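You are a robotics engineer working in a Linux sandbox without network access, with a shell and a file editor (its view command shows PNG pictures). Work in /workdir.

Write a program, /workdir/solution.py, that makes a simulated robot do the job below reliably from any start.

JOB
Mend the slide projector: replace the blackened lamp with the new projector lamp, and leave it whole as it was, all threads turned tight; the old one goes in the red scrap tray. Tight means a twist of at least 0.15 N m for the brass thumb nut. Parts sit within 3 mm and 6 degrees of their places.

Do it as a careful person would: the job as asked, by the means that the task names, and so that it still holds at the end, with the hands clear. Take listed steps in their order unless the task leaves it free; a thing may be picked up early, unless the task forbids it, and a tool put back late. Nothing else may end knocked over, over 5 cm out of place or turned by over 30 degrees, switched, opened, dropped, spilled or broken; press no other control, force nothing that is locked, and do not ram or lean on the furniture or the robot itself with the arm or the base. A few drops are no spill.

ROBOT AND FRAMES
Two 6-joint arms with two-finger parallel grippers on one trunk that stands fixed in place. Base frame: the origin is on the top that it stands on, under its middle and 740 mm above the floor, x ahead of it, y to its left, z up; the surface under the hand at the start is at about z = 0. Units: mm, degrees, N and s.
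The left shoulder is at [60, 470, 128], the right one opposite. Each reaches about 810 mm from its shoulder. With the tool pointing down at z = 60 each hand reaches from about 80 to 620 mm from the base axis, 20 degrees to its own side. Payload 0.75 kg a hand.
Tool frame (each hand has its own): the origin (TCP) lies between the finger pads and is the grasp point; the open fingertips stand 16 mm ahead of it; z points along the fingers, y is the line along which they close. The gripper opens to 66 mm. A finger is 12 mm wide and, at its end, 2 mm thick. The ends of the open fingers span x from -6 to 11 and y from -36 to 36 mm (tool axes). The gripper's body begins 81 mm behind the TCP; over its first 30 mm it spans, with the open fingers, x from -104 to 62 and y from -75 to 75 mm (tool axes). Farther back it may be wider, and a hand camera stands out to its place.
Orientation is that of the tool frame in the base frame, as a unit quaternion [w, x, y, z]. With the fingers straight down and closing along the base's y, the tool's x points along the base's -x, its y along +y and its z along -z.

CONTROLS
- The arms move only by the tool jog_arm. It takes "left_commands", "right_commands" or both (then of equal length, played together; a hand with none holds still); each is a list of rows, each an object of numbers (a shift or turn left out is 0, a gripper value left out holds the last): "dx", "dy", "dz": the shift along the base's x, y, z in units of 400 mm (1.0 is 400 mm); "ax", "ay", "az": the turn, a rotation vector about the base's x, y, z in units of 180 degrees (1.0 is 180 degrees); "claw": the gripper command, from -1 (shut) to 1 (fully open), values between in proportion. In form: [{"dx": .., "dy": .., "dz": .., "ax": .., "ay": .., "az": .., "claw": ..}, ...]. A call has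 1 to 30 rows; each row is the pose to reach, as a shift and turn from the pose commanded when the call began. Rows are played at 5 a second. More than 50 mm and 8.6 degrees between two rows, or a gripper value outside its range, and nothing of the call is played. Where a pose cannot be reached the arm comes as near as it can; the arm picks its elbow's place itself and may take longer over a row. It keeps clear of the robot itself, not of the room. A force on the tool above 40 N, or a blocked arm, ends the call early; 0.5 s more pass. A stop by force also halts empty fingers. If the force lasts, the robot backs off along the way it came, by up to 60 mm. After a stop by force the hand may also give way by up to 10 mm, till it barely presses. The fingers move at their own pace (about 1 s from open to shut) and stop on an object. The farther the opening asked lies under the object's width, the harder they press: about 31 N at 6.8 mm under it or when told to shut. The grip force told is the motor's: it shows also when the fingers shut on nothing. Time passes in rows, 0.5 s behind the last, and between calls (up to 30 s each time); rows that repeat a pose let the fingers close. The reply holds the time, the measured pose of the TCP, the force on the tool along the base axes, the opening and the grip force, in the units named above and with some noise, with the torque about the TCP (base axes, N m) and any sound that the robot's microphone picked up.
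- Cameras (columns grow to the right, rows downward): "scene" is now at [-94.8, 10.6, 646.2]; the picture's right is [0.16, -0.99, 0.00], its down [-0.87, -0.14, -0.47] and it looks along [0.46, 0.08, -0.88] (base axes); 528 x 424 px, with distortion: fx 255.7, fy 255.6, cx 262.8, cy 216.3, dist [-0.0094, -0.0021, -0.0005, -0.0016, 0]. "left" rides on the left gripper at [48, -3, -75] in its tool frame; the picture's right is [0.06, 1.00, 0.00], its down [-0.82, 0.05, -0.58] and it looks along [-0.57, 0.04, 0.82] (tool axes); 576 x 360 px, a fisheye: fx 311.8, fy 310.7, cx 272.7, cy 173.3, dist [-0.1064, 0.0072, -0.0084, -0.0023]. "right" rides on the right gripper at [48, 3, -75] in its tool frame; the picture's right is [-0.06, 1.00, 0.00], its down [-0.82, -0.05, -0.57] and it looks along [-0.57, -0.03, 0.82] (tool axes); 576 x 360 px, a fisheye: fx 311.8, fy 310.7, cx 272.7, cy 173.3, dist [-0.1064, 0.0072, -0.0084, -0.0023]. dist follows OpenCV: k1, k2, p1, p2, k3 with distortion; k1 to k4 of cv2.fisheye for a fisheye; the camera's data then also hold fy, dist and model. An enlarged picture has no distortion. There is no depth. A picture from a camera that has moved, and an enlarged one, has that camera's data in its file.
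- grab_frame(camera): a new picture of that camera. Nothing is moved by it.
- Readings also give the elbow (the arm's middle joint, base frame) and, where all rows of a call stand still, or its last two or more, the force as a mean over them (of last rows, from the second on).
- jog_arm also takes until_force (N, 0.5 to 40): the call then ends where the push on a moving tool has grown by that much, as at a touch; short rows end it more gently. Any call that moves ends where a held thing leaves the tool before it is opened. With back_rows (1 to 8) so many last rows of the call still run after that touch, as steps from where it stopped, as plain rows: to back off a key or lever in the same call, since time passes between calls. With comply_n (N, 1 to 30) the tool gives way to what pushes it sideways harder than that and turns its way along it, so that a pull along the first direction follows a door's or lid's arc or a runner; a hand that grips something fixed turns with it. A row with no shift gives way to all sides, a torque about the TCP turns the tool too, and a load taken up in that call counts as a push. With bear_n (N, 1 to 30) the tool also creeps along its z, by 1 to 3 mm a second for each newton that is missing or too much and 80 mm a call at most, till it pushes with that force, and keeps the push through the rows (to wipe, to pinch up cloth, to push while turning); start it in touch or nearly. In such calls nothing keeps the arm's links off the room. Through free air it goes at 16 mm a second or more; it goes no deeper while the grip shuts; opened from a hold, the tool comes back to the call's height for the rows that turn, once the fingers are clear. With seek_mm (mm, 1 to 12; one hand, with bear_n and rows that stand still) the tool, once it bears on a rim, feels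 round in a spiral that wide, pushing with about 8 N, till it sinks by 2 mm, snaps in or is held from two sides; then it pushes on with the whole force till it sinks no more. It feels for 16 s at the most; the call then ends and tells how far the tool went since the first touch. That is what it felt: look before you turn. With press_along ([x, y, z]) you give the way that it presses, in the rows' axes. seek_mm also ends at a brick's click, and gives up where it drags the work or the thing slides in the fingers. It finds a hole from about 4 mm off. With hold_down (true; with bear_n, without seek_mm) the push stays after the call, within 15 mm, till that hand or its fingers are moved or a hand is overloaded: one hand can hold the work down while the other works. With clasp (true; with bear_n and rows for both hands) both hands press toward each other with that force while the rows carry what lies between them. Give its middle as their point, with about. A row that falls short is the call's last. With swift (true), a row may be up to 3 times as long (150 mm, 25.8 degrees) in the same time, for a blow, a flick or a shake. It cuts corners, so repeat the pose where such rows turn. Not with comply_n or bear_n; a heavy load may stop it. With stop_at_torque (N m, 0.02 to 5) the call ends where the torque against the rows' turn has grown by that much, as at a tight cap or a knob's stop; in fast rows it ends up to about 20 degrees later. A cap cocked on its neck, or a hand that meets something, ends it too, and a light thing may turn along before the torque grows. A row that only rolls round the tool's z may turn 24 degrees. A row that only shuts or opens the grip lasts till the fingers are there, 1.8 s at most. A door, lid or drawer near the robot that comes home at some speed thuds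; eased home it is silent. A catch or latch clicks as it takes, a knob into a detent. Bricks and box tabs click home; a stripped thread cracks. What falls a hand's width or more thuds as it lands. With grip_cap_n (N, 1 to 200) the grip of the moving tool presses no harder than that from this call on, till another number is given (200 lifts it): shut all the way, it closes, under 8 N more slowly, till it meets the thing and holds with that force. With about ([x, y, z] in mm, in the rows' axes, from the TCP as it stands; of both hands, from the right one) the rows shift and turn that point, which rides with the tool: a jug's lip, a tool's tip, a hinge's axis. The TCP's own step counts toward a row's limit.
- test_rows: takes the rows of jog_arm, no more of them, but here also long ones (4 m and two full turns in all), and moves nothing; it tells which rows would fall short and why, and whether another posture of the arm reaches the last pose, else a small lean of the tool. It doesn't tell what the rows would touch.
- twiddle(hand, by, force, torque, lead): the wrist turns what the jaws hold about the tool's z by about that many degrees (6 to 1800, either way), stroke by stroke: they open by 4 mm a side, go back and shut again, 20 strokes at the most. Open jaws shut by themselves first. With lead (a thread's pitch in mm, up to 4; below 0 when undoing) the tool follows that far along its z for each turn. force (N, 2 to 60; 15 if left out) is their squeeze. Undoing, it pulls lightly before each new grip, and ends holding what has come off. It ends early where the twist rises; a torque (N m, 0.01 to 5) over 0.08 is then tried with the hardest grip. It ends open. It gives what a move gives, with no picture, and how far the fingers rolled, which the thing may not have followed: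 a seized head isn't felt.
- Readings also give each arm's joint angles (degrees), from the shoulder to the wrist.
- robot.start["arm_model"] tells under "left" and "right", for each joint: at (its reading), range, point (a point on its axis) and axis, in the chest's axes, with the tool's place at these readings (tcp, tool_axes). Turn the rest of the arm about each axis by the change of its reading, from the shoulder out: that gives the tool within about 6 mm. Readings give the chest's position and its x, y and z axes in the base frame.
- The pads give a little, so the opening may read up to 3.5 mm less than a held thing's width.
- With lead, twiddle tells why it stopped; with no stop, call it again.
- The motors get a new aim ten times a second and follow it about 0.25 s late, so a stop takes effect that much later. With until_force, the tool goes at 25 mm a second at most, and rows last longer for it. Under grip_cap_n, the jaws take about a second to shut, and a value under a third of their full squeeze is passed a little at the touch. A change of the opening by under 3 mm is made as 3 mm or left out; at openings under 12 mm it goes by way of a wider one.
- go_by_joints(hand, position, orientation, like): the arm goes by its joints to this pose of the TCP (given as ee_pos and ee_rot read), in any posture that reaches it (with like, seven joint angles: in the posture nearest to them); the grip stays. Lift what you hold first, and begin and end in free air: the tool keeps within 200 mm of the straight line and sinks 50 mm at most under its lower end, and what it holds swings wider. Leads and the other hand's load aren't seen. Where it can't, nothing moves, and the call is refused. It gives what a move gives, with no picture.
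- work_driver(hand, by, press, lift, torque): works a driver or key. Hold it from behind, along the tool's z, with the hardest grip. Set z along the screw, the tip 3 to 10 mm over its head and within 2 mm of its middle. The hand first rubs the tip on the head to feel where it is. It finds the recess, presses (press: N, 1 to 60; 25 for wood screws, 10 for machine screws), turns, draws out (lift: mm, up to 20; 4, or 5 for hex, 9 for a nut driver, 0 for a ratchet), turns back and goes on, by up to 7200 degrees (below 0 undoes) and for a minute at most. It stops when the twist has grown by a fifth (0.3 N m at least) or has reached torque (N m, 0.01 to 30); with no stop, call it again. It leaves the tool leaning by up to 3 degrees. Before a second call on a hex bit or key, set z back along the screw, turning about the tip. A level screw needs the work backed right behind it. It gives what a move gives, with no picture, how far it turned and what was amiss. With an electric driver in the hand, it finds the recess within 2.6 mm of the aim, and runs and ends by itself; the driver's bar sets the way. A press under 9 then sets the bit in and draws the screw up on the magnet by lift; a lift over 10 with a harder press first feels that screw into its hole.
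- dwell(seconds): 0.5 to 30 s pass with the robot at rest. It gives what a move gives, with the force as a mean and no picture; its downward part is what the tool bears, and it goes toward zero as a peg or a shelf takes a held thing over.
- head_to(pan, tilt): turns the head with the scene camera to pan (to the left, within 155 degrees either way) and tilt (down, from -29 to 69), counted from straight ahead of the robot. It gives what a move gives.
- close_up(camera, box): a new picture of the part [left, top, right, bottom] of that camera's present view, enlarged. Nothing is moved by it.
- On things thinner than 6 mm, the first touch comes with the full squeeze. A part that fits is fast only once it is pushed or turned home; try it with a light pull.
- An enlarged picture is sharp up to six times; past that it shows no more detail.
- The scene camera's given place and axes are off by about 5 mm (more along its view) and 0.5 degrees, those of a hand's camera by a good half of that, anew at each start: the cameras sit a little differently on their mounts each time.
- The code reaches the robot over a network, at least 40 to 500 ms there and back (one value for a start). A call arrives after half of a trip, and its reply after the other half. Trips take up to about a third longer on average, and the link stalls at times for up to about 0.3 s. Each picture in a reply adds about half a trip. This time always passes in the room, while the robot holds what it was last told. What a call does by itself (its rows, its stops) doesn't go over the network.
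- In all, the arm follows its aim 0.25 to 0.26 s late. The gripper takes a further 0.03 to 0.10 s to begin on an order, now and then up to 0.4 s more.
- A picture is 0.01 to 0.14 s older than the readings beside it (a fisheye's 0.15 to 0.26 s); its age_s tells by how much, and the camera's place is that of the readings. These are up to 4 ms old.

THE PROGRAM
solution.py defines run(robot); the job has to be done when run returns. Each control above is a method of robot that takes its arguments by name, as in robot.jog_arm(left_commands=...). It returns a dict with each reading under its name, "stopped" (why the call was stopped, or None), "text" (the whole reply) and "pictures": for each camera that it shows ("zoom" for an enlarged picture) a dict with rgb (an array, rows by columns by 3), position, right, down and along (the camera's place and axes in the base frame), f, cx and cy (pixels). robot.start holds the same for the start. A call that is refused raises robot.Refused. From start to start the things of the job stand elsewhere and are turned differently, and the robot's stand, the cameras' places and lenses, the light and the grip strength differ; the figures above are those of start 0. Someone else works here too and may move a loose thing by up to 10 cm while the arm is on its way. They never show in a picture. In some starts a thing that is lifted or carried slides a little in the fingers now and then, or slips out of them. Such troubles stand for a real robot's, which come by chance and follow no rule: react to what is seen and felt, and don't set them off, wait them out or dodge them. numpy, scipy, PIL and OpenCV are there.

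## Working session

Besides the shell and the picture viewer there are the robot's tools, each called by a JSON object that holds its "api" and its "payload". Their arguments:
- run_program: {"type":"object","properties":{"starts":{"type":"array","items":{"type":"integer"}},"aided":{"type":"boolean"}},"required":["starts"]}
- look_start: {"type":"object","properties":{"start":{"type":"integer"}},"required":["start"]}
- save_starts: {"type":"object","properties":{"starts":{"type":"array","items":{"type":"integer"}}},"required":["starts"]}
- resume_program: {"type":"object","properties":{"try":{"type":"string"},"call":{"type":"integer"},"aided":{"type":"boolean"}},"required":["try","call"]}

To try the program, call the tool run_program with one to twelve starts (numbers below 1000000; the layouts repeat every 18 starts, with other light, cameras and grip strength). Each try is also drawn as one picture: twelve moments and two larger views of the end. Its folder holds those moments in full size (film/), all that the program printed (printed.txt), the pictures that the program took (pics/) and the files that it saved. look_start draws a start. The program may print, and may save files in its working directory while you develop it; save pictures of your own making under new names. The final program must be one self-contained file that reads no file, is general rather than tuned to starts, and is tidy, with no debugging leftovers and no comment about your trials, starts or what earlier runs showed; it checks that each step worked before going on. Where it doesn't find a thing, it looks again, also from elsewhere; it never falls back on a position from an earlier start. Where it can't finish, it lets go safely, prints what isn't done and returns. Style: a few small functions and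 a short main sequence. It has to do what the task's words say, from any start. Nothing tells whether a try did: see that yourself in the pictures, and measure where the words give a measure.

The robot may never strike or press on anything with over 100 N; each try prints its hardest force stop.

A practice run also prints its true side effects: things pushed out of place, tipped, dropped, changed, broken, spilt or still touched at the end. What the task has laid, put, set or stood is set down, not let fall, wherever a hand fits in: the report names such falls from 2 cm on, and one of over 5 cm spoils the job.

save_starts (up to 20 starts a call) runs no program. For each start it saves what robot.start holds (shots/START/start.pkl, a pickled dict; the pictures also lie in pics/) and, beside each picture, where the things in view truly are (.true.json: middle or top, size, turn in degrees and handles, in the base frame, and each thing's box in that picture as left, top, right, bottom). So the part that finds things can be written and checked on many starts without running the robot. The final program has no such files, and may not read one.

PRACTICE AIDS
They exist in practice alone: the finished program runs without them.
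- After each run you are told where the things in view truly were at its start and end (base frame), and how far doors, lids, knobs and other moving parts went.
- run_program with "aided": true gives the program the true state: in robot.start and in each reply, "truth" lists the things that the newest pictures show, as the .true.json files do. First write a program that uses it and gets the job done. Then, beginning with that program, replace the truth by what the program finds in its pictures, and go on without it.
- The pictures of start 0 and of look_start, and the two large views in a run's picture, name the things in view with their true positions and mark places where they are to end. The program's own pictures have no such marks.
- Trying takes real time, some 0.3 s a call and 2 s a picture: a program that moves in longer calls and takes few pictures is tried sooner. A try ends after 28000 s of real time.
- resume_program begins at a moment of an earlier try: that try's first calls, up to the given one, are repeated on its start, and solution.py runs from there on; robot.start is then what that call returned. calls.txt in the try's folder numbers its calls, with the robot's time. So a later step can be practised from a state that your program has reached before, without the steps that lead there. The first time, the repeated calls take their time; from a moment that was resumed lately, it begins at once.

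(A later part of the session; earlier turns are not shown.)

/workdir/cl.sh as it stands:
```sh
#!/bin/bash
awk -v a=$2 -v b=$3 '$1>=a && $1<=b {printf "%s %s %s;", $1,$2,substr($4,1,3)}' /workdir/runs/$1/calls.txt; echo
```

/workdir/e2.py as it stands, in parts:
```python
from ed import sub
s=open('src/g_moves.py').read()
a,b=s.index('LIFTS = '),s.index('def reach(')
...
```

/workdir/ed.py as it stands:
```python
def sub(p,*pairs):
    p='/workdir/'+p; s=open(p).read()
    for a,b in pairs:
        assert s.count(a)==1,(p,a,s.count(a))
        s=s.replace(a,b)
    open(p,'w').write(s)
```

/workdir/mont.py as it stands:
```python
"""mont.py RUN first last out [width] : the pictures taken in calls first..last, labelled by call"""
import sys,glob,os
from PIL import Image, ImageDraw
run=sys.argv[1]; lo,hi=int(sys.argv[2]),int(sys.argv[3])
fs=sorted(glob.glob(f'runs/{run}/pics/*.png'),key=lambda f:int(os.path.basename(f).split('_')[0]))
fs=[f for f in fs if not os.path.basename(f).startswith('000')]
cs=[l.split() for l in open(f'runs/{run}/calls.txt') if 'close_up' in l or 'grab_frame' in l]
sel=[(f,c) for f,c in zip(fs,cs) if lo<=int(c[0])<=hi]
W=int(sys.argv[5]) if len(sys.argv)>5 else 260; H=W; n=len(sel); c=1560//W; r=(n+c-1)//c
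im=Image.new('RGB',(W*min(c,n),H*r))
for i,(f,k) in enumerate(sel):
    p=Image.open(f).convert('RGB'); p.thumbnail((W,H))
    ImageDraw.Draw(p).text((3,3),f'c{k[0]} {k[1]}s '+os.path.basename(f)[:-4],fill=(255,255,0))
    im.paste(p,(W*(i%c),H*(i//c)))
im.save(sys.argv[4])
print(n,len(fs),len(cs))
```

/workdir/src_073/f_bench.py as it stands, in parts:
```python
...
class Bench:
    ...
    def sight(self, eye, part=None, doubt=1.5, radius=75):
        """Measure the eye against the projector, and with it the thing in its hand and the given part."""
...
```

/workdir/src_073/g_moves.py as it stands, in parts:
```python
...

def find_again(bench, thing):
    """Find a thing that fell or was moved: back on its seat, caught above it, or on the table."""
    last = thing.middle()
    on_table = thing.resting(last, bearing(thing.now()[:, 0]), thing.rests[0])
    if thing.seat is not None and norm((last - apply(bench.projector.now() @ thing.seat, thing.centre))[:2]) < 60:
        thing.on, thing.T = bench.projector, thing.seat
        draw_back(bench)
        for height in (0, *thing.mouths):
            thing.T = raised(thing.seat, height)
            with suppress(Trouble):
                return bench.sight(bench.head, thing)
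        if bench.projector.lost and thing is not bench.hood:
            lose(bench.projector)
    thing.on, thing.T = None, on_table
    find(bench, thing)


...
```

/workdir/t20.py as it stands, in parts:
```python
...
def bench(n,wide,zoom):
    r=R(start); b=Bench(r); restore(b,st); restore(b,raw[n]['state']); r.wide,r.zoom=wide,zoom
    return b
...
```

```bash
cd /workdir && sed -n 40,205p src/h_handle.py; sed -n 310,352p src/h_handle.py; sed -n 1,14p src/e_arm.py; sed -n 28,76p src/d_shapes.py; sed -n 125,186p src/d_shapes.py; cat mk.py
```

```text
        thing.T = thing.T @ spin(2, bearing(tool[:, axis]) - bearing(hold[:, axis]))


def check_hold(bench, arm):
    """Measure the thing in the hand. If it has swivelled between the fingers, the step has to be planned anew."""
    thing, was = arm.held, arm.held.T
    if bench.look(arm, thing, 1.) > SURE:
        return
    view, seen = arm.picture(apply(arm.now(), TIPS), 0.8 * norm(thing.size)), [(SURE, was)]
    for angle in range(-120, 121, 20):
        thing.T = pose(TIPS) @ spin(1, angle) @ pose(-TIPS) @ was
        seen.append((bench.look(arm, thing, 7., view) - 0.08 * (angle != 0), thing.T))
    _, thing.T = max(seen, key=lambda s: s[0])
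    if thing.T[:3, 2] @ was[:3, 2] < 0.97:
        square(thing)
        raise Trouble('the %s has turned in the fingers' % thing.name)


def best_hold(bench, arm, thing, holds, lift, at=None, other=None):
    """The first hold with room, and the postures at it and 26 and 60 mm before it."""
    def rate(hold):
        tool = (thing.now() if at is None else at) @ hold.T
        if arm.postures([tool, raised(tool, lift)]) is not None:
            return rate_path(bench, arm, [backed(tool, d) for d in (0, 26, 60)], hold.width + GAP, [thing], other)
    return choose(holds, rate, 'take the ' + thing.name, 0 if thing.on or thing.upright() else 4)


def suited(thing, holds, turns, slants):
    """Holds on a round thing on the table: at all these turns if it stands, from above at these slants if it lies."""
    if thing.period or thing.on:
        return holds
    up = thing.now()[2]
    return turned(holds, turns if abs(up[2]) > 0.8 else bearing(-up) + np.array(slants))


def usual_holds(thing):
    return suited(thing, thing.holds if thing.upright() else thing.side_holds, (0, 45, -45), (0, 10, -10))


def odd_holds(thing):
    return suited(thing, thing.odd_holds, range(0, 360, 30), (0, 12, -12, 25, -25, 45, -45))


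def measure(bench, arm, thing, doubt):
    """Tells whether the hand's camera sees the thing about where it is thought to be."""
    if thing.on is bench.projector:
        bench.sight(arm, thing)
        return True
    if thing is bench.new and bench.board.T is not None and norm(bench.board.middle() - thing.middle()) < 90:
        bench.look(arm, bench.board, doubt)
    return bench.look(arm, thing, doubt) > SURE


def approach(bench, arm, thing, holds_for, lift):
    """Come up to a thing, looking at it on the way. Returns the hold to take it by."""
    far = 2
    for _ in range(6):
        hold, qs = best_hold(bench, arm, thing, holds_for(thing), lift)
        before = thing.now()
        arm.jaws(hold.width + GAP)
        reach(bench, arm, backed(before @ hold.T, (0, 26, 60)[far]), qs[far])
        if not measure(bench, arm, thing, 7. if far == 2 else 2.):
            if thing.on is not None:
                raise Trouble('the %s is not to be seen' % thing.name)
            find(bench, thing, arm)
            far = 2
        elif far == 1 and norm(thing.middle() - apply(before, thing.centre)) < 5:
            arm.settle(backed(thing.now() @ hold.T, 26), 1.)
            return hold
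        else:
            far = 1 if norm(thing.middle() - apply(before, thing.centre)) < 25 else 2
    raise Trouble('the %s does not keep still' % thing.name)


def scoop(arm, plate, hold):
    """Slide a finger under a plate that lies on its handle; in the rising jaws it tips up into line with them."""
    tool, tips = plate.now() @ hold.T, hold.T @ pose(TIPS)
    arm.settle(pose(-22 * unit(tool[:3, 2] * (1, 1, 0))) @ tool, 1.)
    arm.go(tool, 4)
    arm.jaws(0, grip_cap_n=plate.squeeze)
    arm.go(raised(tool, 50), 4)
    arm.grasp(plate, 1.5)
    plate.T = pose(TIPS) @ inv(moved(tips, np.r_[0, 0, 0.75 - tips[2, 3], 40 * unit(np.cross(UP, tips[:3, 2]))]))


def grip(bench, arm, thing, holds_for, lift):
    hold = approach(bench, arm, thing, holds_for, lift)
    if thing is bench.baffle and not thing.upright():
        return scoop(arm, thing, hold)
    tool = thing.now() @ hold.T
    short = arm.feel(tool, tool[:3, 2], 4, step=9)
    if short > 9:
        raise Trouble('the fingers met something at the ' + thing.name)
    if short > 2 or arm.push > 15:
        arm.go(backed(tool, short + 1))
    else:
        arm.settle(tool, 1., tries=2)
    arm.grasp(thing, hold.width)
    centre(thing, hold)
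    square(thing)


def pick(bench, arm, thing, holds_for=usual_holds):
    lift = CLEAR - thing.seat[2, 3] if thing.on is bench.projector else 30
    from_table = thing.on_table()
    grip(bench, arm, thing, holds_for, lift)
    place, depth = thing.now(), apply(thing.T, thing.centre)[2]
    lift_out(bench, arm, lift)
    if from_table and apply(thing.T, thing.centre)[2] > depth + 6:
        put(bench, arm, [place])
        raise Trouble('the %s slid in the fingers' % thing.name)


def lift_out(bench, arm, lift):
    tool = arm.now()
    arm.go(raised(tool, 9), 3)
    arm.settle(raised(tool, 9), 1., tries=3)
    arm.go(raised(tool, lift), 8)
    if arm.now()[2, 3] < tool[2, 3] + lift - 8:
        raise Trouble('the %s does not come free' % arm.held.name)
    check_hold(bench, arm)


def let_go(arm, onto):
    thing = arm.release(onto)
    arm.jaws(arm.span + GAP)
    arm.go(backed(arm.now(), 40), 12)
    return thing


def best_place(bench, arm, thing, in_hand, places):
    """The first place with room, and the postures at it and over it."""
    def rate(place):
        tool = place @ inv(in_hand)
        down = rate_path(bench, arm, [tool, raised(tool, 45)], skip=[thing], width=arm.span if arm.held else 32)
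        if down and down[0] > -4:
            away = rate_path(bench, arm, [tool, backed(tool, 60)], (arm.span if arm.held else 32) + GAP, [thing])
            return away and (min(down[0], away[0]), down[1])
    return choose(places, rate, 'put the %s down' % thing.name)


def put(bench, arm, places, beyond=16):
    """Set what the arm holds down at the first of the places that has room."""
    thing = arm.held
    place, qs = best_place(bench, arm, thing, thing.T, places)
    swing(bench, arm, qs[-1])
    check_hold(bench, arm)
    tool = place @ inv(thing.T)
    arm.go(raised(tool, 14), 10)
    arm.adapt()
    arm.feel(tool, -UP, 3, beyond)
    arm.go(raised(arm.now(), -0.5))
    let_go(arm, None)
    thing.T = thing.settled(thing.T)


def check(bench, arm, thing, doubt):
    """Measure a thing on the table; search for it if it is not about where it should be."""
    if bench.look(arm, thing, doubt) < SURE:
        find(bench, thing, arm)


def look_over(bench, arm, thing):
    rest(bench, bench.other(arm))
    peer(bench, arm, thing.middle(), 230)
    check(bench, arm, thing, 8.)
    rest(bench, giver)
    check_hold(bench, taker)
    return True


def can_take(bench, arm, thing, holds_for=usual_holds):
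    with suppress(Trouble):
        return best_hold(bench, arm, thing, holds_for(thing), 30, other=[])


def pick_up(bench, thing):
    """Take a thing from the table with the next arm, else with the other. If neither can, look round it."""
    arm = next_arm(bench, thing)
    for holds_for, taker in product((usual_holds, odd_holds), (arm, bench.other(arm))):
        if can_take(bench, taker, thing, holds_for):
            rest(bench, bench.other(taker))
            return pick(bench, taker, thing, holds_for)
    arm = nearest_arm(bench, thing.middle())
    look_over(bench, arm, thing)
    for rolls in ((0, 30, -30), (90, 60, 120), (-90, -60, -120)):
        with suppress(Trouble):
            peer(bench, arm, thing.middle(), 280, rolls)
            bench.mend_map(arm, thing)


def fetch(bench, thing):
    """Get a thing into the main arm's hand, ready to be fitted. The lamp is passed on; others are stood up first."""
    main, helper = bench.main, bench.other(bench.main)
    for _ in range(12):
        if thing.on is main and can_fit(bench, main):
            return
        if thing.on is None:
            pick_up(bench, thing)
        elif thing is not bench.new:
            park(bench, thing.on, shared=thing.on is helper)
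        elif thing.on is main or not top_is_free(thing) or not hand_over(bench, helper, thing.holds[:1]):
            park(bench, thing.on, shared=True)
    raise Trouble('the %s does not get into the hand' % thing.name)


LEANS = (25, 33, 41)




# ---------------------------------------------------------------- what is believed, the head and the arms

class Trouble(Exception):
    """A step did not work."""


def lose(thing):
    """Give the step up; the thing is to be searched for before the next try."""
    thing.lost = True
    raise Trouble('the %s is not where it should be' % thing.name)


        return far


class Thing(Shape):
    """T is its pose on what it is `on`: an arm, the projector, or None for the table.

    period: the turn after which it looks the same (0 if round); rests: how it can lie about;
    seat: its place on the projector; mouths: heights over the seat at which it meets something that it must fit;
    holds, side_holds: how to take it as it stands and as it lies; odd_holds: how else, if it lies awkwardly;
    squeeze: the grip on it, in N; weight: how far it makes the arm sag."""

    def __init__(self, name, pieces, tint, period, rests=(np.eye(4),), boxes=None,
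                 seat=None, mouths=(), holds=(), side_holds=(), odd_holds=(), squeeze=20, weight=0.):
        super().__init__(pieces, boxes)
        self.name, self.tint, self.period, self.rests = name, tint, period, rests
        self.seat, self.mouths, self.squeeze, self.weight = seat, mouths, squeeze, weight
        self.holds, self.side_holds, self.odd_holds = holds, side_holds, odd_holds
        self.corners = np.vstack([s.pts for s in pieces])
        self.on, self.T, self.lost = None, None, False

    def now(self):
        return self.T if self.on is None else self.on.now() @ self.T

    def put_at(self, T, on):
        self.on, self.T = on, T if on is None else inv(on.now()) @ T

    def middle(self):
        return apply(self.now(), self.centre)

    def resting(self, place, yaw, rest):
        """Its pose on the table with its middle over that place."""
        return flat(*place[:2], 0, yaw) @ pose(-apply(rest, self.centre) * (1, 1, 0)) @ rest

    def settled(self, T):
        """How it comes to lie if it is let go on the table in that pose."""
        rest = min(self.rests, key=lambda r: abs(r[2, 2] - T[2, 2]))
        axis = 0 if rest[2, 2] > 0.5 else 2
        return T if T[2, 2] > 0.95 else self.resting(apply(T, self.centre), bearing(T[:, axis]), rest)

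    def upright(self):
        return self.now()[2, 2] > 0.8

    def lowest(self):
        return apply(self.now(), self.corners)[:, 2].min()

    def on_table(self):
        return self.on is None and self.lowest() < 15


    corners = np.repeat([(1, 1, 0), (-1, 1, 0), (-1, -1, 0), (1, -1, 0)], 4, 0)
    return corners * (x - r, y - r, 0) + ring(r, z, n=16)


def make_projector():
    body = [box((-58.8, 190.8), (-58.8, 58.8), (0, 34), 4, tint='dark'), box((59, 72), (-45, 45), (30, 125), 2.5),
            box((72, 116), (-36, 36), (26, 120), 7.7, tint='teal'), box((62.2, 68), (-74.8, 74.8), (64, 111.7))]
    lens = [lathe([(27, 110), (27, 146.2)], (0, 84), 'x', tint='teal'), lathe([(24, 140), (24, 168)], (0, 84), 'x'),
            lathe([(25, 167), (25, 186)], (0, 84), 'x', tint='dark')]
    posts = [lathe(profile, (0, y), n=16) for y in (-38, 38)
             for profile in ([(5.5, 34), (5.5, 139)], [(2.9, 139), (2.9, 173.5), (2.3, 174.4)])]
    socket = [lathe([(19, 34), (19, 46)]), Mark(ring(6.3, 44), UP)]
    return Thing('projector', body + lens + posts + socket, 'teal', 360)


def make_nut(y):
    pieces = [lathe([(11.7, 19.5), (11.7, 31)], tint='brass'), lathe([(6.5, 0), (6.5, 19.6)], tint='brass')]
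    return Thing('thumb nut', pieces, 'brass', 0, (np.eye(4), tipped(180, 31), tipped(75, 6.5), tipped(90, 11.7)),
                 seat=flat(0, y, 162), mouths=(12.4,), holds=from_above(13, 23.4, (0, 90, 180, 270), tips=TIPS * UP),
                 side_holds=from_side([(26, 23.4)], (5,), (43,)),
                 odd_holds=from_side([(25, 23.4)], (5,), (0, 20, -20, 43, 58, 70)) +
                 from_side([(9, 13)], (4,), (-43, -60)) + from_side([(15.5, 31)], (4,), (0,), (90, -90)))


def make_hood():
    pieces = [box((-47, 47), (-53, 53), (0, 128), tint='teal'),
              box((-28, 28), (-12, 12), (127, 145.3), 3, tint='dark')]

    def by_handle(depth, tilts, tips=TIPS):
        return from_above(depth, 24, (0, 180), tilts, tips) + from_above(depth, 56, (90, 270), tilts, tips)

    return Thing('hood', pieces, 'teal', 180, (np.eye(4), tipped(90, 47), tipped(90, 53) @ spin(2, 90)),
                 seat=flat(0, 0, 34), mouths=(107, 15), squeeze=200, weight=1.,
                 holds=by_handle(129, (0, -12, 12, -22, 22, -32, 32)), odd_holds=by_handle(129, (-40, 40)),
                 side_holds=by_handle(134, (-45, 45, -55, 55, -65, 65), TIPS - 8 * UP))


def make_baffle():
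    slots = [Mark([(-30, y - 0.9, 1.5), (30, y - 0.9, 1.5), (30, y + 0.9, 1.5), (-30, y + 0.9, 1.5)], UP)
             for y in (-26, -20, -14, 14, 20, 26)]
    holes = [Mark(ring(3.7, 0, (0, y)), -UP) for y in (-38, 38)]
    pieces = [box((-41, 41), (-47, 47), (0, 1.5), tint='copper'), box((-18, 18), (-6, 6), (0, 17), 2)]
    return Thing('heat baffle', pieces + slots + holes, 'copper', 180, (np.eye(4), tipped(180, 17)),
                 seat=flat(0, 0, 139), mouths=(35.4, 23), squeeze=200,
                 holds=from_above(2.7, 12, (0, 180), (0, -12, 12)),
                 side_holds=under_edge(41, (0, 180)) + under_edge(47, (90, 270)),
                 odd_holds=from_above(2.7, 12, (0, 180), (-6, 6, -40, 40)) +
                 from_above(2.7, 36, (90, 270), (0, -12, 12, -40, 40)))


def make_chimney():
    pieces = [lathe([(23, 0), (23, 26.3)]), Mark(ring(20, 26.3), UP),
              lathe([(22.3, 26.5), (22.3, 73)], hides=False, shows=False),
              lathe([(22.9, 73), (22.9, 96.5), (22.5, 100.5)], sharp=50), Mark(ring(5.8, 100.5), UP),
              lathe([(22, 99), (22, 100)], tint='steel', shows=False)]
    return Thing('chimney', pieces, 'steel', 0, (np.eye(4), tipped(180, 100.5), tipped(90, 23)),
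                 seat=flat(0, 0, 34), mouths=(84, 12), holds=from_above(80, 45.5, (70, 110, 250, 290), (0, -12, 12)),
                 side_holds=from_side([(66, 45)], (8,), (45, 38)),
                 odd_holds=from_side([(60, 45)], (8,), (45, 0, 20)) + from_side([(36, 45)], (8,), (-45, -20)))


def make_lamp(name, dome):
"""mk.py [key=value ...] [from=RUN:STEP] [x=extra.py] -> solution.py with the development wrapper;  mk.py final"""
import sys,glob,pickle,base64,zlib
src=''.join(open(f).read() for f in sorted(glob.glob('/workdir/src/[a-y]_*.py')))
if sys.argv[1:]==['final']: open('/workdir/solution.py','w').write(src); sys.exit()
opt={}; extra=''
for a in sys.argv[1:]:
    k,v=a.split('=')
    if k=='from':
        run,step=v.split(':'); n,st=pickle.load(open(glob.glob(f'/workdir/runs/{run}*/states.pkl')[0],'rb'))[int(step)]
        opt.update(state=base64.b64encode(zlib.compress(pickle.dumps(st))).decode(),first=int(step)+1,calls=n); print('resume',glob.glob(f'/workdir/runs/{run}*')[0],'call',n)
    elif k=='x': extra=open(v).read()
    else: opt[k]=int(v)
open('/workdir/solution.py','w').write(src+extra+'\nOPT=%r\n'%opt+open('/workdir/zdev.py').read())
```

```bash
cd /workdir && python3 - <<'E'
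from ed import sub
sub('src/g_moves.py',
('''def find_again(bench, thing):''',
'''def stands_without(bench, part):
    """Whether the projector is seen in its place once that part is taken to be gone from it."""
    part.on, part.T = None, None
    with suppress(Trouble):
        bench.sight(bench.head)
        bench.projector.lost = False
    part.on, part.T = bench.projector, part.seat
    return not bench.projector.lost


def find_again(bench, thing):'''),
('''        if bench.projector.lost and thing is not bench.hood:
''','''        if bench.projector.lost and thing is not bench.hood and not stands_without(bench, thing):
'''))
E
diff -r src src_073; cat runs/073_start700054/printed.txt; wc -l runs/073_start700054/calls.txt; sed -n 470,575p src/h_handle.py; sed -n 185,322p src/e_arm.py
```

```text
diff -r src/g_moves.py src_073/g_moves.py
157,166d156
< def stands_without(bench, part):
<     """Whether the projector is seen in its place once that part is taken to be gone from it."""
<     part.on, part.T = None, None
<     with suppress(Trouble):
<         bench.sight(bench.head)
<         bench.projector.lost = False
<     part.on, part.T = bench.projector, part.seat
<     return not bench.projector.lost
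< 
< 
178c168
<         if bench.projector.lost and thing is not bench.hood and not stands_without(bench, thing):
---
>         if bench.projector.lost and thing is not bench.hood:
Trouble: the thumb nut is not where it should be
Trouble: the right hand is caught
Trouble: the right hand is caught
Trouble: the right hand is caught
Done.
839 runs/073_start700054/calls.txt
NUT_GAP = 33        # the jaws' opening over a nut; the hood's handle is near
TIGHT = 0.15        # N m


def strokes(bench, arm, nut):
    """The ends of the widest turn that the wrist has room for over a nut, as turns of the nut's hold."""
    def rate(hold):
        q = arm.posture(bench.projector.now() @ nut.seat @ hold.T)
        return None if q is None else (0, q)

    hold, q = choose(nut.holds, rate, 'turn a nut')
    angles = np.arange(-160, 161, 10)
    rooms = bench.rooms(arm, [np.r_[q[:5], a] for a in angles], NUT_GAP, [nut, bench.hood])
    label, _ = ndimage.label(rooms > np.clip(rooms.max() - 2, -5, 0))
    run = angles[label == 1 + np.argmax(np.bincount(label, minlength=2)[1:])]
    if len(run) < 7:
        raise Trouble('there is no room to turn a nut')
    return [Hold(hold.T @ spin(2, q[5] - a), hold.width) for a in run[[0, -1]]], float(run[-1] - run[0])


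def onto_nut(bench, arm, nut, hold):
    """Bring the open jaws down round a nut that is on its post."""
    arm.jaws(NUT_GAP)
    above = backed(nut.now() @ hold.T, 30)
    reach(bench, arm, above, arm.posture(above))
    bench.sight(arm, nut)
    nut.T = raised(nut.seat, max(nut.T[2, 3] - nut.seat[2, 3], 0))
    tool = nut.now() @ hold.T
    arm.settle(backed(tool, 22), 1.)
    if arm.feel(tool, -UP, 4, step=8) > 3:
        raise Trouble('the fingers met something at a nut')


def spin_nut(arm, nut, by, **options):
    """Shut the jaws on a nut and turn it, following its thread of 1 mm. Tells whether a twist stopped the turn."""
    start = arm.q[5]
    stopped = arm.roll(by, by / 360, 0, **options)
    if arm.width < 15:
        lose(nut)
    nut.T = raised(nut.seat, max(nut.T[2, 3] - nut.seat[2, 3] + (arm.q[5] - start) / 360, 0))
    return stopped


def unscrew(bench, arm, nut):
    """Undo a nut stroke by stroke, till it follows a light pull."""
    (hold, _), sweep = strokes(bench, arm, nut)
    onto_nut(bench, arm, nut, hold)
    for _ in range(int(14 * 360 / sweep)):
        arm.settle(nut.now() @ hold.T, 1., (0, 0, 0), 3)
        spin_nut(arm, nut, -sweep, grip_cap_n=nut.squeeze)
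        if nut.T[2, 3] > nut.seat[2, 3] + 6:
            tool, aim = arm.now(), arm.aim
            arm.go(raised(tool, 4))
            if arm.now()[2, 3] > tool[2, 3] + 2:
                nut.T = raised(nut.T, arm.now()[2, 3] - tool[2, 3])
                arm.grasp(nut, hold.width)
                square(nut)
                return lift_out(bench, arm, 25)
            arm.rows([gap(arm.aim, aim)])
        arm.roll(sweep, 0, NUT_GAP)
    raise Trouble('a thumb nut does not come off')


def screw_on(bench, arm, nut):
    """Set a nut on its post, run it down with a light grip, and tighten it."""
    (_, hold), sweep = strokes(bench, arm, nut)
    if nut.on is arm:
        turn = lower_in(bench, arm, [hold])
        arm.feel(seat_pose(bench, nut, turn), -UP, 2, 0, 1.5)
        arm.release(bench.projector)
    else:
        onto_nut(bench, arm, nut, hold)
    start, down, twists = arm.q[5], False, np.zeros(0)
    for _ in range(int(14 * 360 / sweep) + 6):
        if down:
            twists = np.r_[twists, tighten(arm, min(sweep, 90))]
            if twists[-1] > 1.75 * TIGHT or np.sum(twists > 1.2 * TIGHT) > 2:
                return arm.go(backed(arm.now(), 35), 12)
            down = twists[-1] > 0.6 * TIGHT
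        else:
            down = spin_nut(arm, nut, sweep, grip_cap_n=12, stop_at_torque=0.06)
        arm.roll(arm.q[5] - start, 0, NUT_GAP)
        arm.settle(nut.now() @ hold.T, 1., (0, 0, 0), 3)
    raise Trouble('a thumb nut does not get tight')


def tighten(arm, most):
    """With the hardest grip, turn on till the nut is well tight or the fingers slip.

    Returns the twist, less the wrist's friction."""
    step = 5
    idle = np.mean([arm.twist(step) for _ in range(3)])
    arm.jaws(0, grip_cap_n=200)
    arm.jaws(0)
    felt, start = [0, 0], arm.now()
    for _ in range(int(most / step) - 3):
        felt.append(arm.twist(step) - idle)
        if np.mean(felt[-3:]) > 1.85 * TIGHT or norm(gap(start, arm.now())[:2]) > 3:
            break
    arm.jaws(NUT_GAP)
    return np.convolve(felt, np.ones(3) / 3).max()

    # -- moving

    def call(self, name, aim, **arguments):
        """A move to a new commanded pose. Tells whether a twist that was asked for has ended it."""
        reply = getattr(self.robot, name)(**arguments)
        self.take_in(reply)
        self.snapped, stopped = 'snap' in reply['text'], reply['stopped']
        self.aim = self.chain.tool(self.q + self.lag(self.q, self.load(), 0)) if stopped else aim
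        if self.held and self.width < self.span - 5:
            lose(self.release(None))
        if stopped and 'stop_at_torque' not in arguments:
            raise Trouble('the %s arm was stopped: %s' % (self.side, stopped))
        return bool(stopped)

    def aimed(self):
        """The joint angles of the commanded pose."""
        return self.chain.near(self.aim, self.q)

    def rows(self, steps, width=None, **options):
        """Play shifts and turns of the commanded pose; the jaws get their order with the first."""
        rows = [dict(zip(('dx', 'dy', 'dz', 'ax', 'ay', 'az'), (s / np.repeat((400, 180), 3)).tolist())) for s in steps]
        if width is not None:
            rows[0]['claw'] = float(np.clip(width / 33 - 1, -1, 1))
        return self.call('jog_arm', moved(self.aim, steps[-1]), **{self.side + '_commands': rows}, **options)

    def jaws(self, width, **options):
        self.rows([np.zeros(6)], width, **options)

    def go(self, goal, pace=25.):
        """Straight to goal, `pace` mm a row, allowing for the joints' friction."""
        start, end = self.q, self.joints_for(goal, self.q)
        if end is None or np.abs(end - start).max() > 100:
            raise Trouble('the %s arm does not reach' % self.side)
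        self.slid = np.sign(end - start) * (np.abs(end - start) > 0.06)
        back, ahead, wanted = (self.lag(end, self.load(), sign) for sign in (-1, 1, self.slid))
        lead = np.where(self.slid, wanted, np.clip(self.aimed() - start, back, np.maximum(ahead, back)))
        way = gap(self.aim, self.chain.tool(end + lead))
        n = int(np.clip(np.ceil(max(norm(way[:3]) / pace, norm(way[3:]) / 6)), 1, 30))
        slack = gap(self.aim, self.chain.tool(start + lead)) * (n > 1) * (norm(self.aimed() - start - lead) < 3)
        self.rows([slack + (way - slack) * (i + 1) / n for i in range(n)])

    def adapt(self):
        """After a move through free air: learn how far the joints that were to move trail their aim."""
        self.lag.learn(self.q, self.load(), self.slid, self.aimed() - self.q)

    def settle(self, goal, within=0.6, point=TIPS, tries=5):
        """Go on correcting till that point of the tool is within so many mm of its place."""
        for _ in range(tries):
            if norm((apply(self.now(), point) - apply(goal, point)) @ goal[:3, :3] * (1, 1, 0.4)) < within:
                break
            self.go(goal)
            self.adapt()

    def feel(self, goal, way, give, beyond=0., step=2.5):
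        """Step along `way` to goal and beyond, till something keeps the tool `give` mm behind.

        Returns how far goal still is."""
        short = lambda: (goal - self.now())[:3, 3] @ way
        aim = short()
        while short() - aim < give and aim > -beyond:
            aim = max(aim - step, -beyond)
            self.go(pose(-aim * way) @ goal, step)
            if self.snapped or self.push > 15:
                break
        return short()

    def press(self, force):
        """Bear down by so many more newtons; each soft joint takes its share, so that the tool does not tilt."""
        give = -0.0143 * force * self.chain.rises(self.q)
        self.rows([gap(self.aim, self.chain.tool(self.aimed() + give))] * 2)

    def swing(self, end):
        """To these joint angles, all joints moving evenly; piece by piece where the robot refuses the whole way."""
        first, middle, last = self.chain.tool(np.linspace(self.q, end, 3))[:, :3, 3]
        steady = not self.held or wrist_keeps_bent(self.q, end) or norm(last - first) < 40
        try:
            if steady and norm(middle - (first + last) / 2) < 150:
                return self.by_joints(end)
        except self.robot.Refused:
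            if np.abs(end - self.q).max() < 25:
                self.go(self.links(end)[0], 15)
                if np.abs(end - self.q).max() > 4:
                    raise Trouble('the %s arm is in its own way' % self.side)
                return
        self.swing((self.q + end) / 2)
        self.swing(end)

    def by_joints(self, end):
        self.slid = np.where(np.abs(end - self.q) > 1, np.sign(end - self.q), 0)
        end = np.clip(end + self.lag(end, self.load(), self.slid), *(self.chain.range + (0.3, -0.3)).T)
        if self.held and wrist_keeps_bent(self.q, end):
            self.carry(end)
        aim = self.chain.tool(end)
        x, y, z, w = Rotation.from_matrix(aim[:3, :3]).as_quat()
        self.call('go_by_joints', aim, hand=self.side, position=aim[:3, 3].tolist(), orientation=[w, x, y, z],
                  like=np.insert(end * self.chain.sense, 2, 0).tolist())
        self.adapt()

    def carry(self, end):
        """Lead the aim to these joint angles so slowly that a thing which slips out is not flung away."""
        start = self.aimed()
        tools = self.chain.tool(np.linspace(start, end, 11))
        tenth = np.array([gap(a, b) for a, b in zip(tools, tools[1:])]).reshape(-1, 2, 3)
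        n = int(max(10 * (np.linalg.norm(tenth, axis=2) / (14, 6)).max(), np.abs(end - start).max() / 6)) + 1
        for tools in np.array_split(self.chain.tool(np.linspace(start, end, n + 1)[1:]), n // 28 + 1):
            self.rows([gap(self.aim, T) for T in tools])

    def roll(self, by, ahead, width, **options):
        """Set the jaws, then turn the wrist about the tool's z and go so far along it."""
        n, z = int(abs(by) / 23) + 1, self.aim[:3, 2]
        return self.rows([np.r_[z * ahead, z * by] * i / n for i in range(n + 1)], width, **options)

    def twist(self, by):
        """Turn the wrist on a little and rest. Returns the torque against the turn."""
        z = self.aim[:3, 2]
        self.rows([np.r_[0, 0, 0, z * by]] * 4)
        return -self.torque @ z

    # -- holding

    def grasp(self, thing, width):
        """Shut the jaws on a thing, and check by their width that it is between them."""
        self.jaws(0, grip_cap_n=thing.squeeze)
        self.jaws(0)
        if not width - 5 < self.width < width + 3:
            self.jaws(width + 14)
            raise Trouble('the fingers missed the %s' % thing.name)
        self.held, self.span = thing, self.width
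        thing.put_at(thing.now(), self)

    def release(self, onto):
        thing, self.held = self.held, None
        thing.put_at(thing.now(), onto)
        return thing

    # -- its camera
```

View /workdir/runs/073_start700054/film.png

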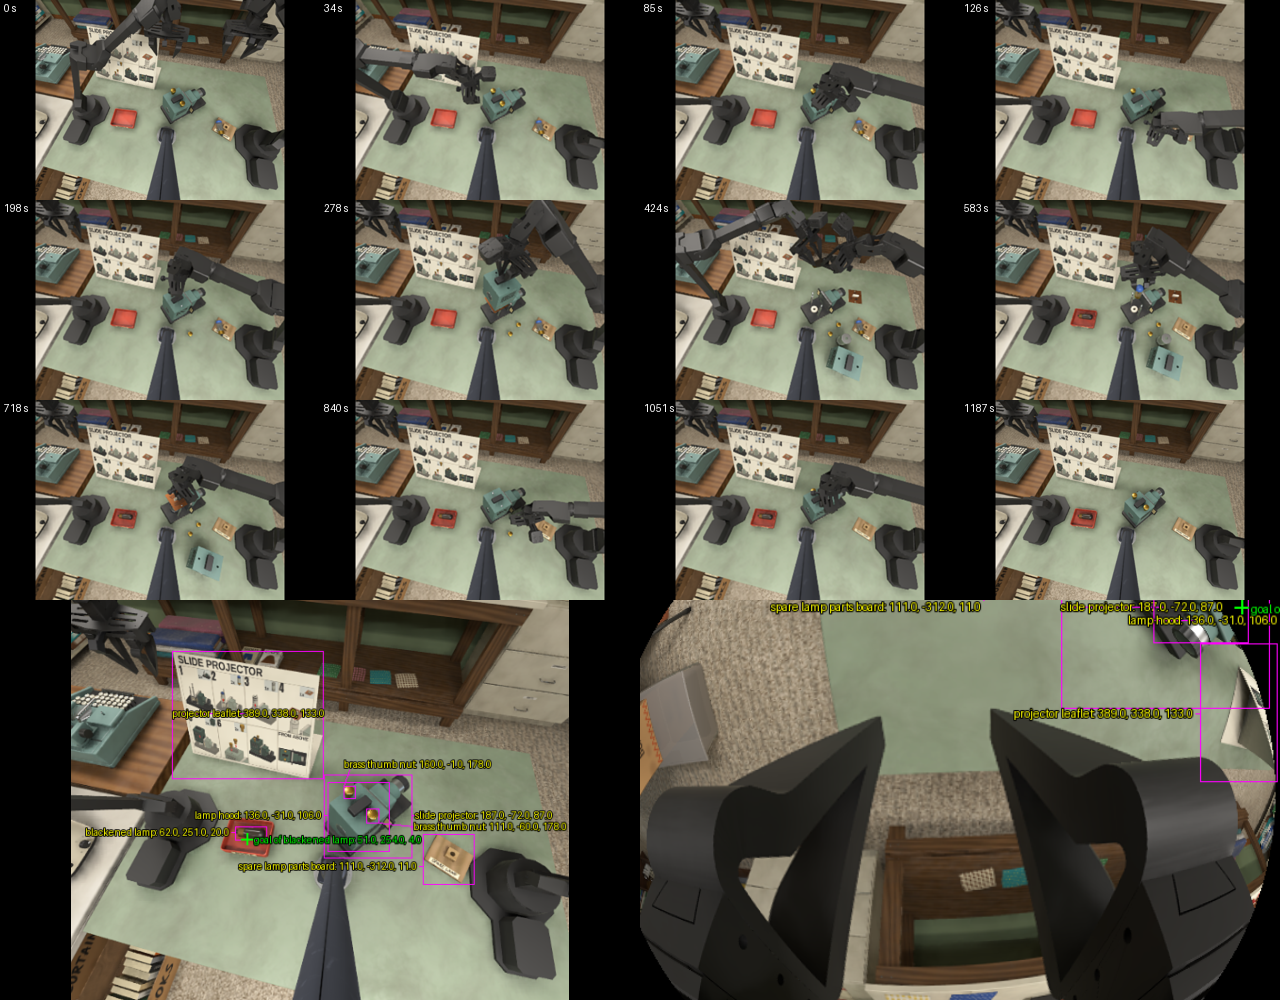

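```bash
cd /workdir && awk '{print $1,$2,substr($4,1,3)}' runs/073_start700054/calls.txt | grep -n "gra\|hea\|twi" | tr '\n' ';' | cut -c1-2500
```

```text
3:3 3.9 gra;35:35 42.3 gra;503:503 678.9 gra;
```

```bash
cd /workdir && ./cl.sh 073_start700054 600 839; python3 mont.py 073_start700054 600 839 pics/a.png 260
```

```text
600 784.8 jog;601 786.2 jog;602 789.2 jog;603 791.4 jog;604 794.4 jog;605 797.6 jog;606 798.6 jog;607 800.4 jog;608 801.4 jog;609 803.4 jog;610 806.2 jog;611 808.2 jog;612 811.2 jog;613 814.2 jog;614 815.6 jog;615 817.7 jog;616 818.5 jog;617 820.3 jog;618 821.9 jog;619 822.0 clo;620 823.0 jog;621 824.1 go_;622 825.9 go_;623 826.0 clo;624 827.0 jog;625 828.2 jog;626 828.3 clo;627 829.2 jog;628 830.1 jog;629 831.0 jog;630 831.9 jog;631 832.7 jog;632 834.1 jog;633 834.9 jog;634 836.3 jog;635 837.0 jog;636 837.9 jog;637 838.6 jog;638 840.0 jog;639 840.1 clo;640 842.2 jog;641 843.0 go_;642 848.2 jog;643 849.0 go_;644 851.4 jog;645 852.2 go_;646 852.3 clo;647 853.2 jog;648 853.2 clo;649 854.2 jog;650 855.0 jog;651 856.0 jog;652 857.8 jog;653 859.0 jog;654 861.8 jog;655 863.8 jog;656 866.5 jog;657 868.8 jog;658 870.4 jog;659 871.4 jog;660 876.6 jog;661 880.5 jog;662 881.3 jog;663 882.1 jog;664 882.9 jog;665 889.9 jog;666 893.7 jog;667 894.5 jog;668 900.1 jog;669 904.3 jog;670 905.1 jog;671 905.9 jog;672 910.7 jog;673 914.5 jog;674 915.3 jog;675 916.2 jog;676 917.0 jog;677 924.3 jog;678 928.0 jog;679 928.9 jog;680 934.8 jog;681 939.2 jog;682 940.0 jog;683 940.8 jog;684 941.6 jog;685 946.0 jog;686 949.9 jog;687 950.6 jog;688 952.7 jog;689 953.9 jog;690 954.6 jog;691 955.5 jog;692 956.3 jog;693 957.6 jog;694 959.0 jog;695 960.4 jog;696 961.4 jog;697 962.2 jog;698 963.6 jog;699 965.0 jog;700 966.4 jog;701 967.8 jog;702 968.8 jog;703 970.0 jog;704 970.1 clo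;705 972.5 jog;706 973.6 go_;707 975.9 go_;708 976.0 clo;709 977.0 jog;710 978.1 jog;711 978.2 clo;712 979.1 jog;713 979.9 jog;714 980.9 jog;715 981.9 jog;716 982.7 jog;717 984.1 jog;718 984.9 jog;719 987.1 jog;720 988.3 jog;721 988.4 clo;722 993.2 jog;723 994.0 go_;724 996.4 jog;725 997.2 go_;726 997.3 clo;727 998.1 jog;728 998.2 clo;729 999.2 jog;730 1000.0 jog;731 1000.8 jog;732 1001.6 jog;733 1002.4 jog;734 1003.4 jog;735 1004.4 jog;736 1006.8 jog;737 1009.6 jog;738 1011.8 jog;739 1014.6 jog;740 1017.2 jog;741 1019.8 jog;742 1021.6 jog;743 1022.6 jog;744 1027.8 jog;745 1032.4 jog;746 1033.2 jog;747 1034.0 jog;748 1039.2 jog;749 1043.0 jog;750 1043.8 jog;751 1051.2 jog;752 1054.8 jog;753 1055.6 jog;754 1056.4 jog;755 1062.0 jog;756 1065.8 jog;757 1066.6 jog;758 1067.4 jog;759 1073.0 jog;760 1077.2 jog;761 1078.0 jog;762 1084.8 jog;763 1088.6 jog;764 1089.4 jog;765 1095.8 jog;766 1100.0 jog;767 1100.8 jog;768 1103.9 jog;769 1105.7 jog;770 1106.5 jog;771 1107.4 jog;772 1108.2 jog;773 1109.6 jog;774 1111.0 jog;775 1112.4 jog;776 1113.4 jog;777 1114.2 jog;778 1115.6 jog;779 1117.0 jog;780 1118.4 jog;781 1119.8 jog;782 1121.2 jog;783 1122.6 jog;784 1124.0 jog;785 1125.0 jog;786 1126.3 jog;787 1127.2 jog;788 1128.0 jog;789 1131.1 jog;790 1131.9 jog;791 1132.9 jog;792 1134.0 jog;793 1135.0 jog;794 1135.8 jog;795 1136.8 jog;796 1137.8 jog;797 1138.8 jog;798 1140.2 jog;799 1141.0 jog;800 1142.0 jog;801 1143.2 jog;802 1144.3 jog;803 1146.4 jog;804 1147.2 jog;805 1148.2 jog;806 1149.2 jog;807 1150.2 jog;808 1151.2 jog;809 1152.2 jog;810 1153.2 jog;811 1154.0 jog;812 1155.2 jog;813 1157.6 go_;814 1157.7 clo;815 1158.0 clo;816 1158.5 clo;817 1158.7 clo;818 1160.5 jog;819 1163.4 go_;820 1163.5 clo;821 1164.5 jog;822 1165.3 jog;823 1166.2 jog;824 1167.1 jog;825 1167.8 jog;826 1170.2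 jog;827 1171.4 jog;828 1172.8 jog;829 1174.2 jog;830 1175.6 jog;831 1176.6 jog;832 1177.4 jog;833 1178.8 jog;834 1180.2 jog;835 1181.5 jog;836 1182.5 jog;837 1183.9 jog;838 1184.0 clo;839 1186.7 go_;
18 117 117
```

View /workdir/pics/a.png

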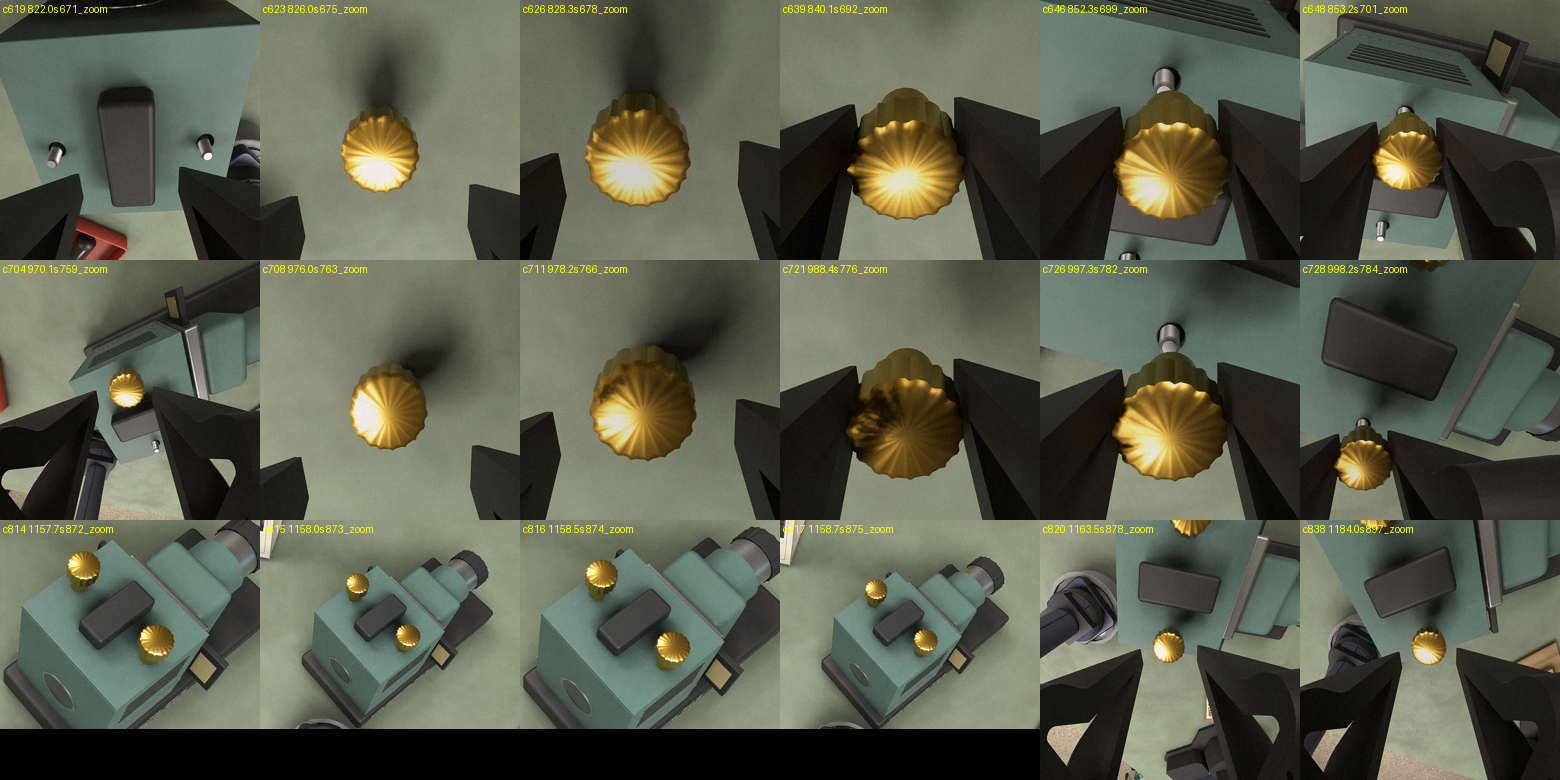

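```bash
cd /workdir && python3 mk.py final && python3 -m py_compile solution.py && awk 'length>120' solution.py | wc -l && diff solution.py final_073.py; cp solution.py final_074.py; rm -rf src_074; cp -r src src_074
```

```text
0
1542,1551d1541
< def stands_without(bench, part):
<     """Whether the projector is seen in its place once that part is taken to be gone from it."""
<     part.on, part.T = None, None
<     with suppress(Trouble):
<         bench.sight(bench.head)
<         bench.projector.lost = False
<     part.on, part.T = bench.projector, part.seat
<     return not bench.projector.lost
< 
< 
1563c1553
<         if bench.projector.lost and thing is not bench.hood and not stands_without(bench, thing):
---
>         if bench.projector.lost and thing is not bench.hood:
```

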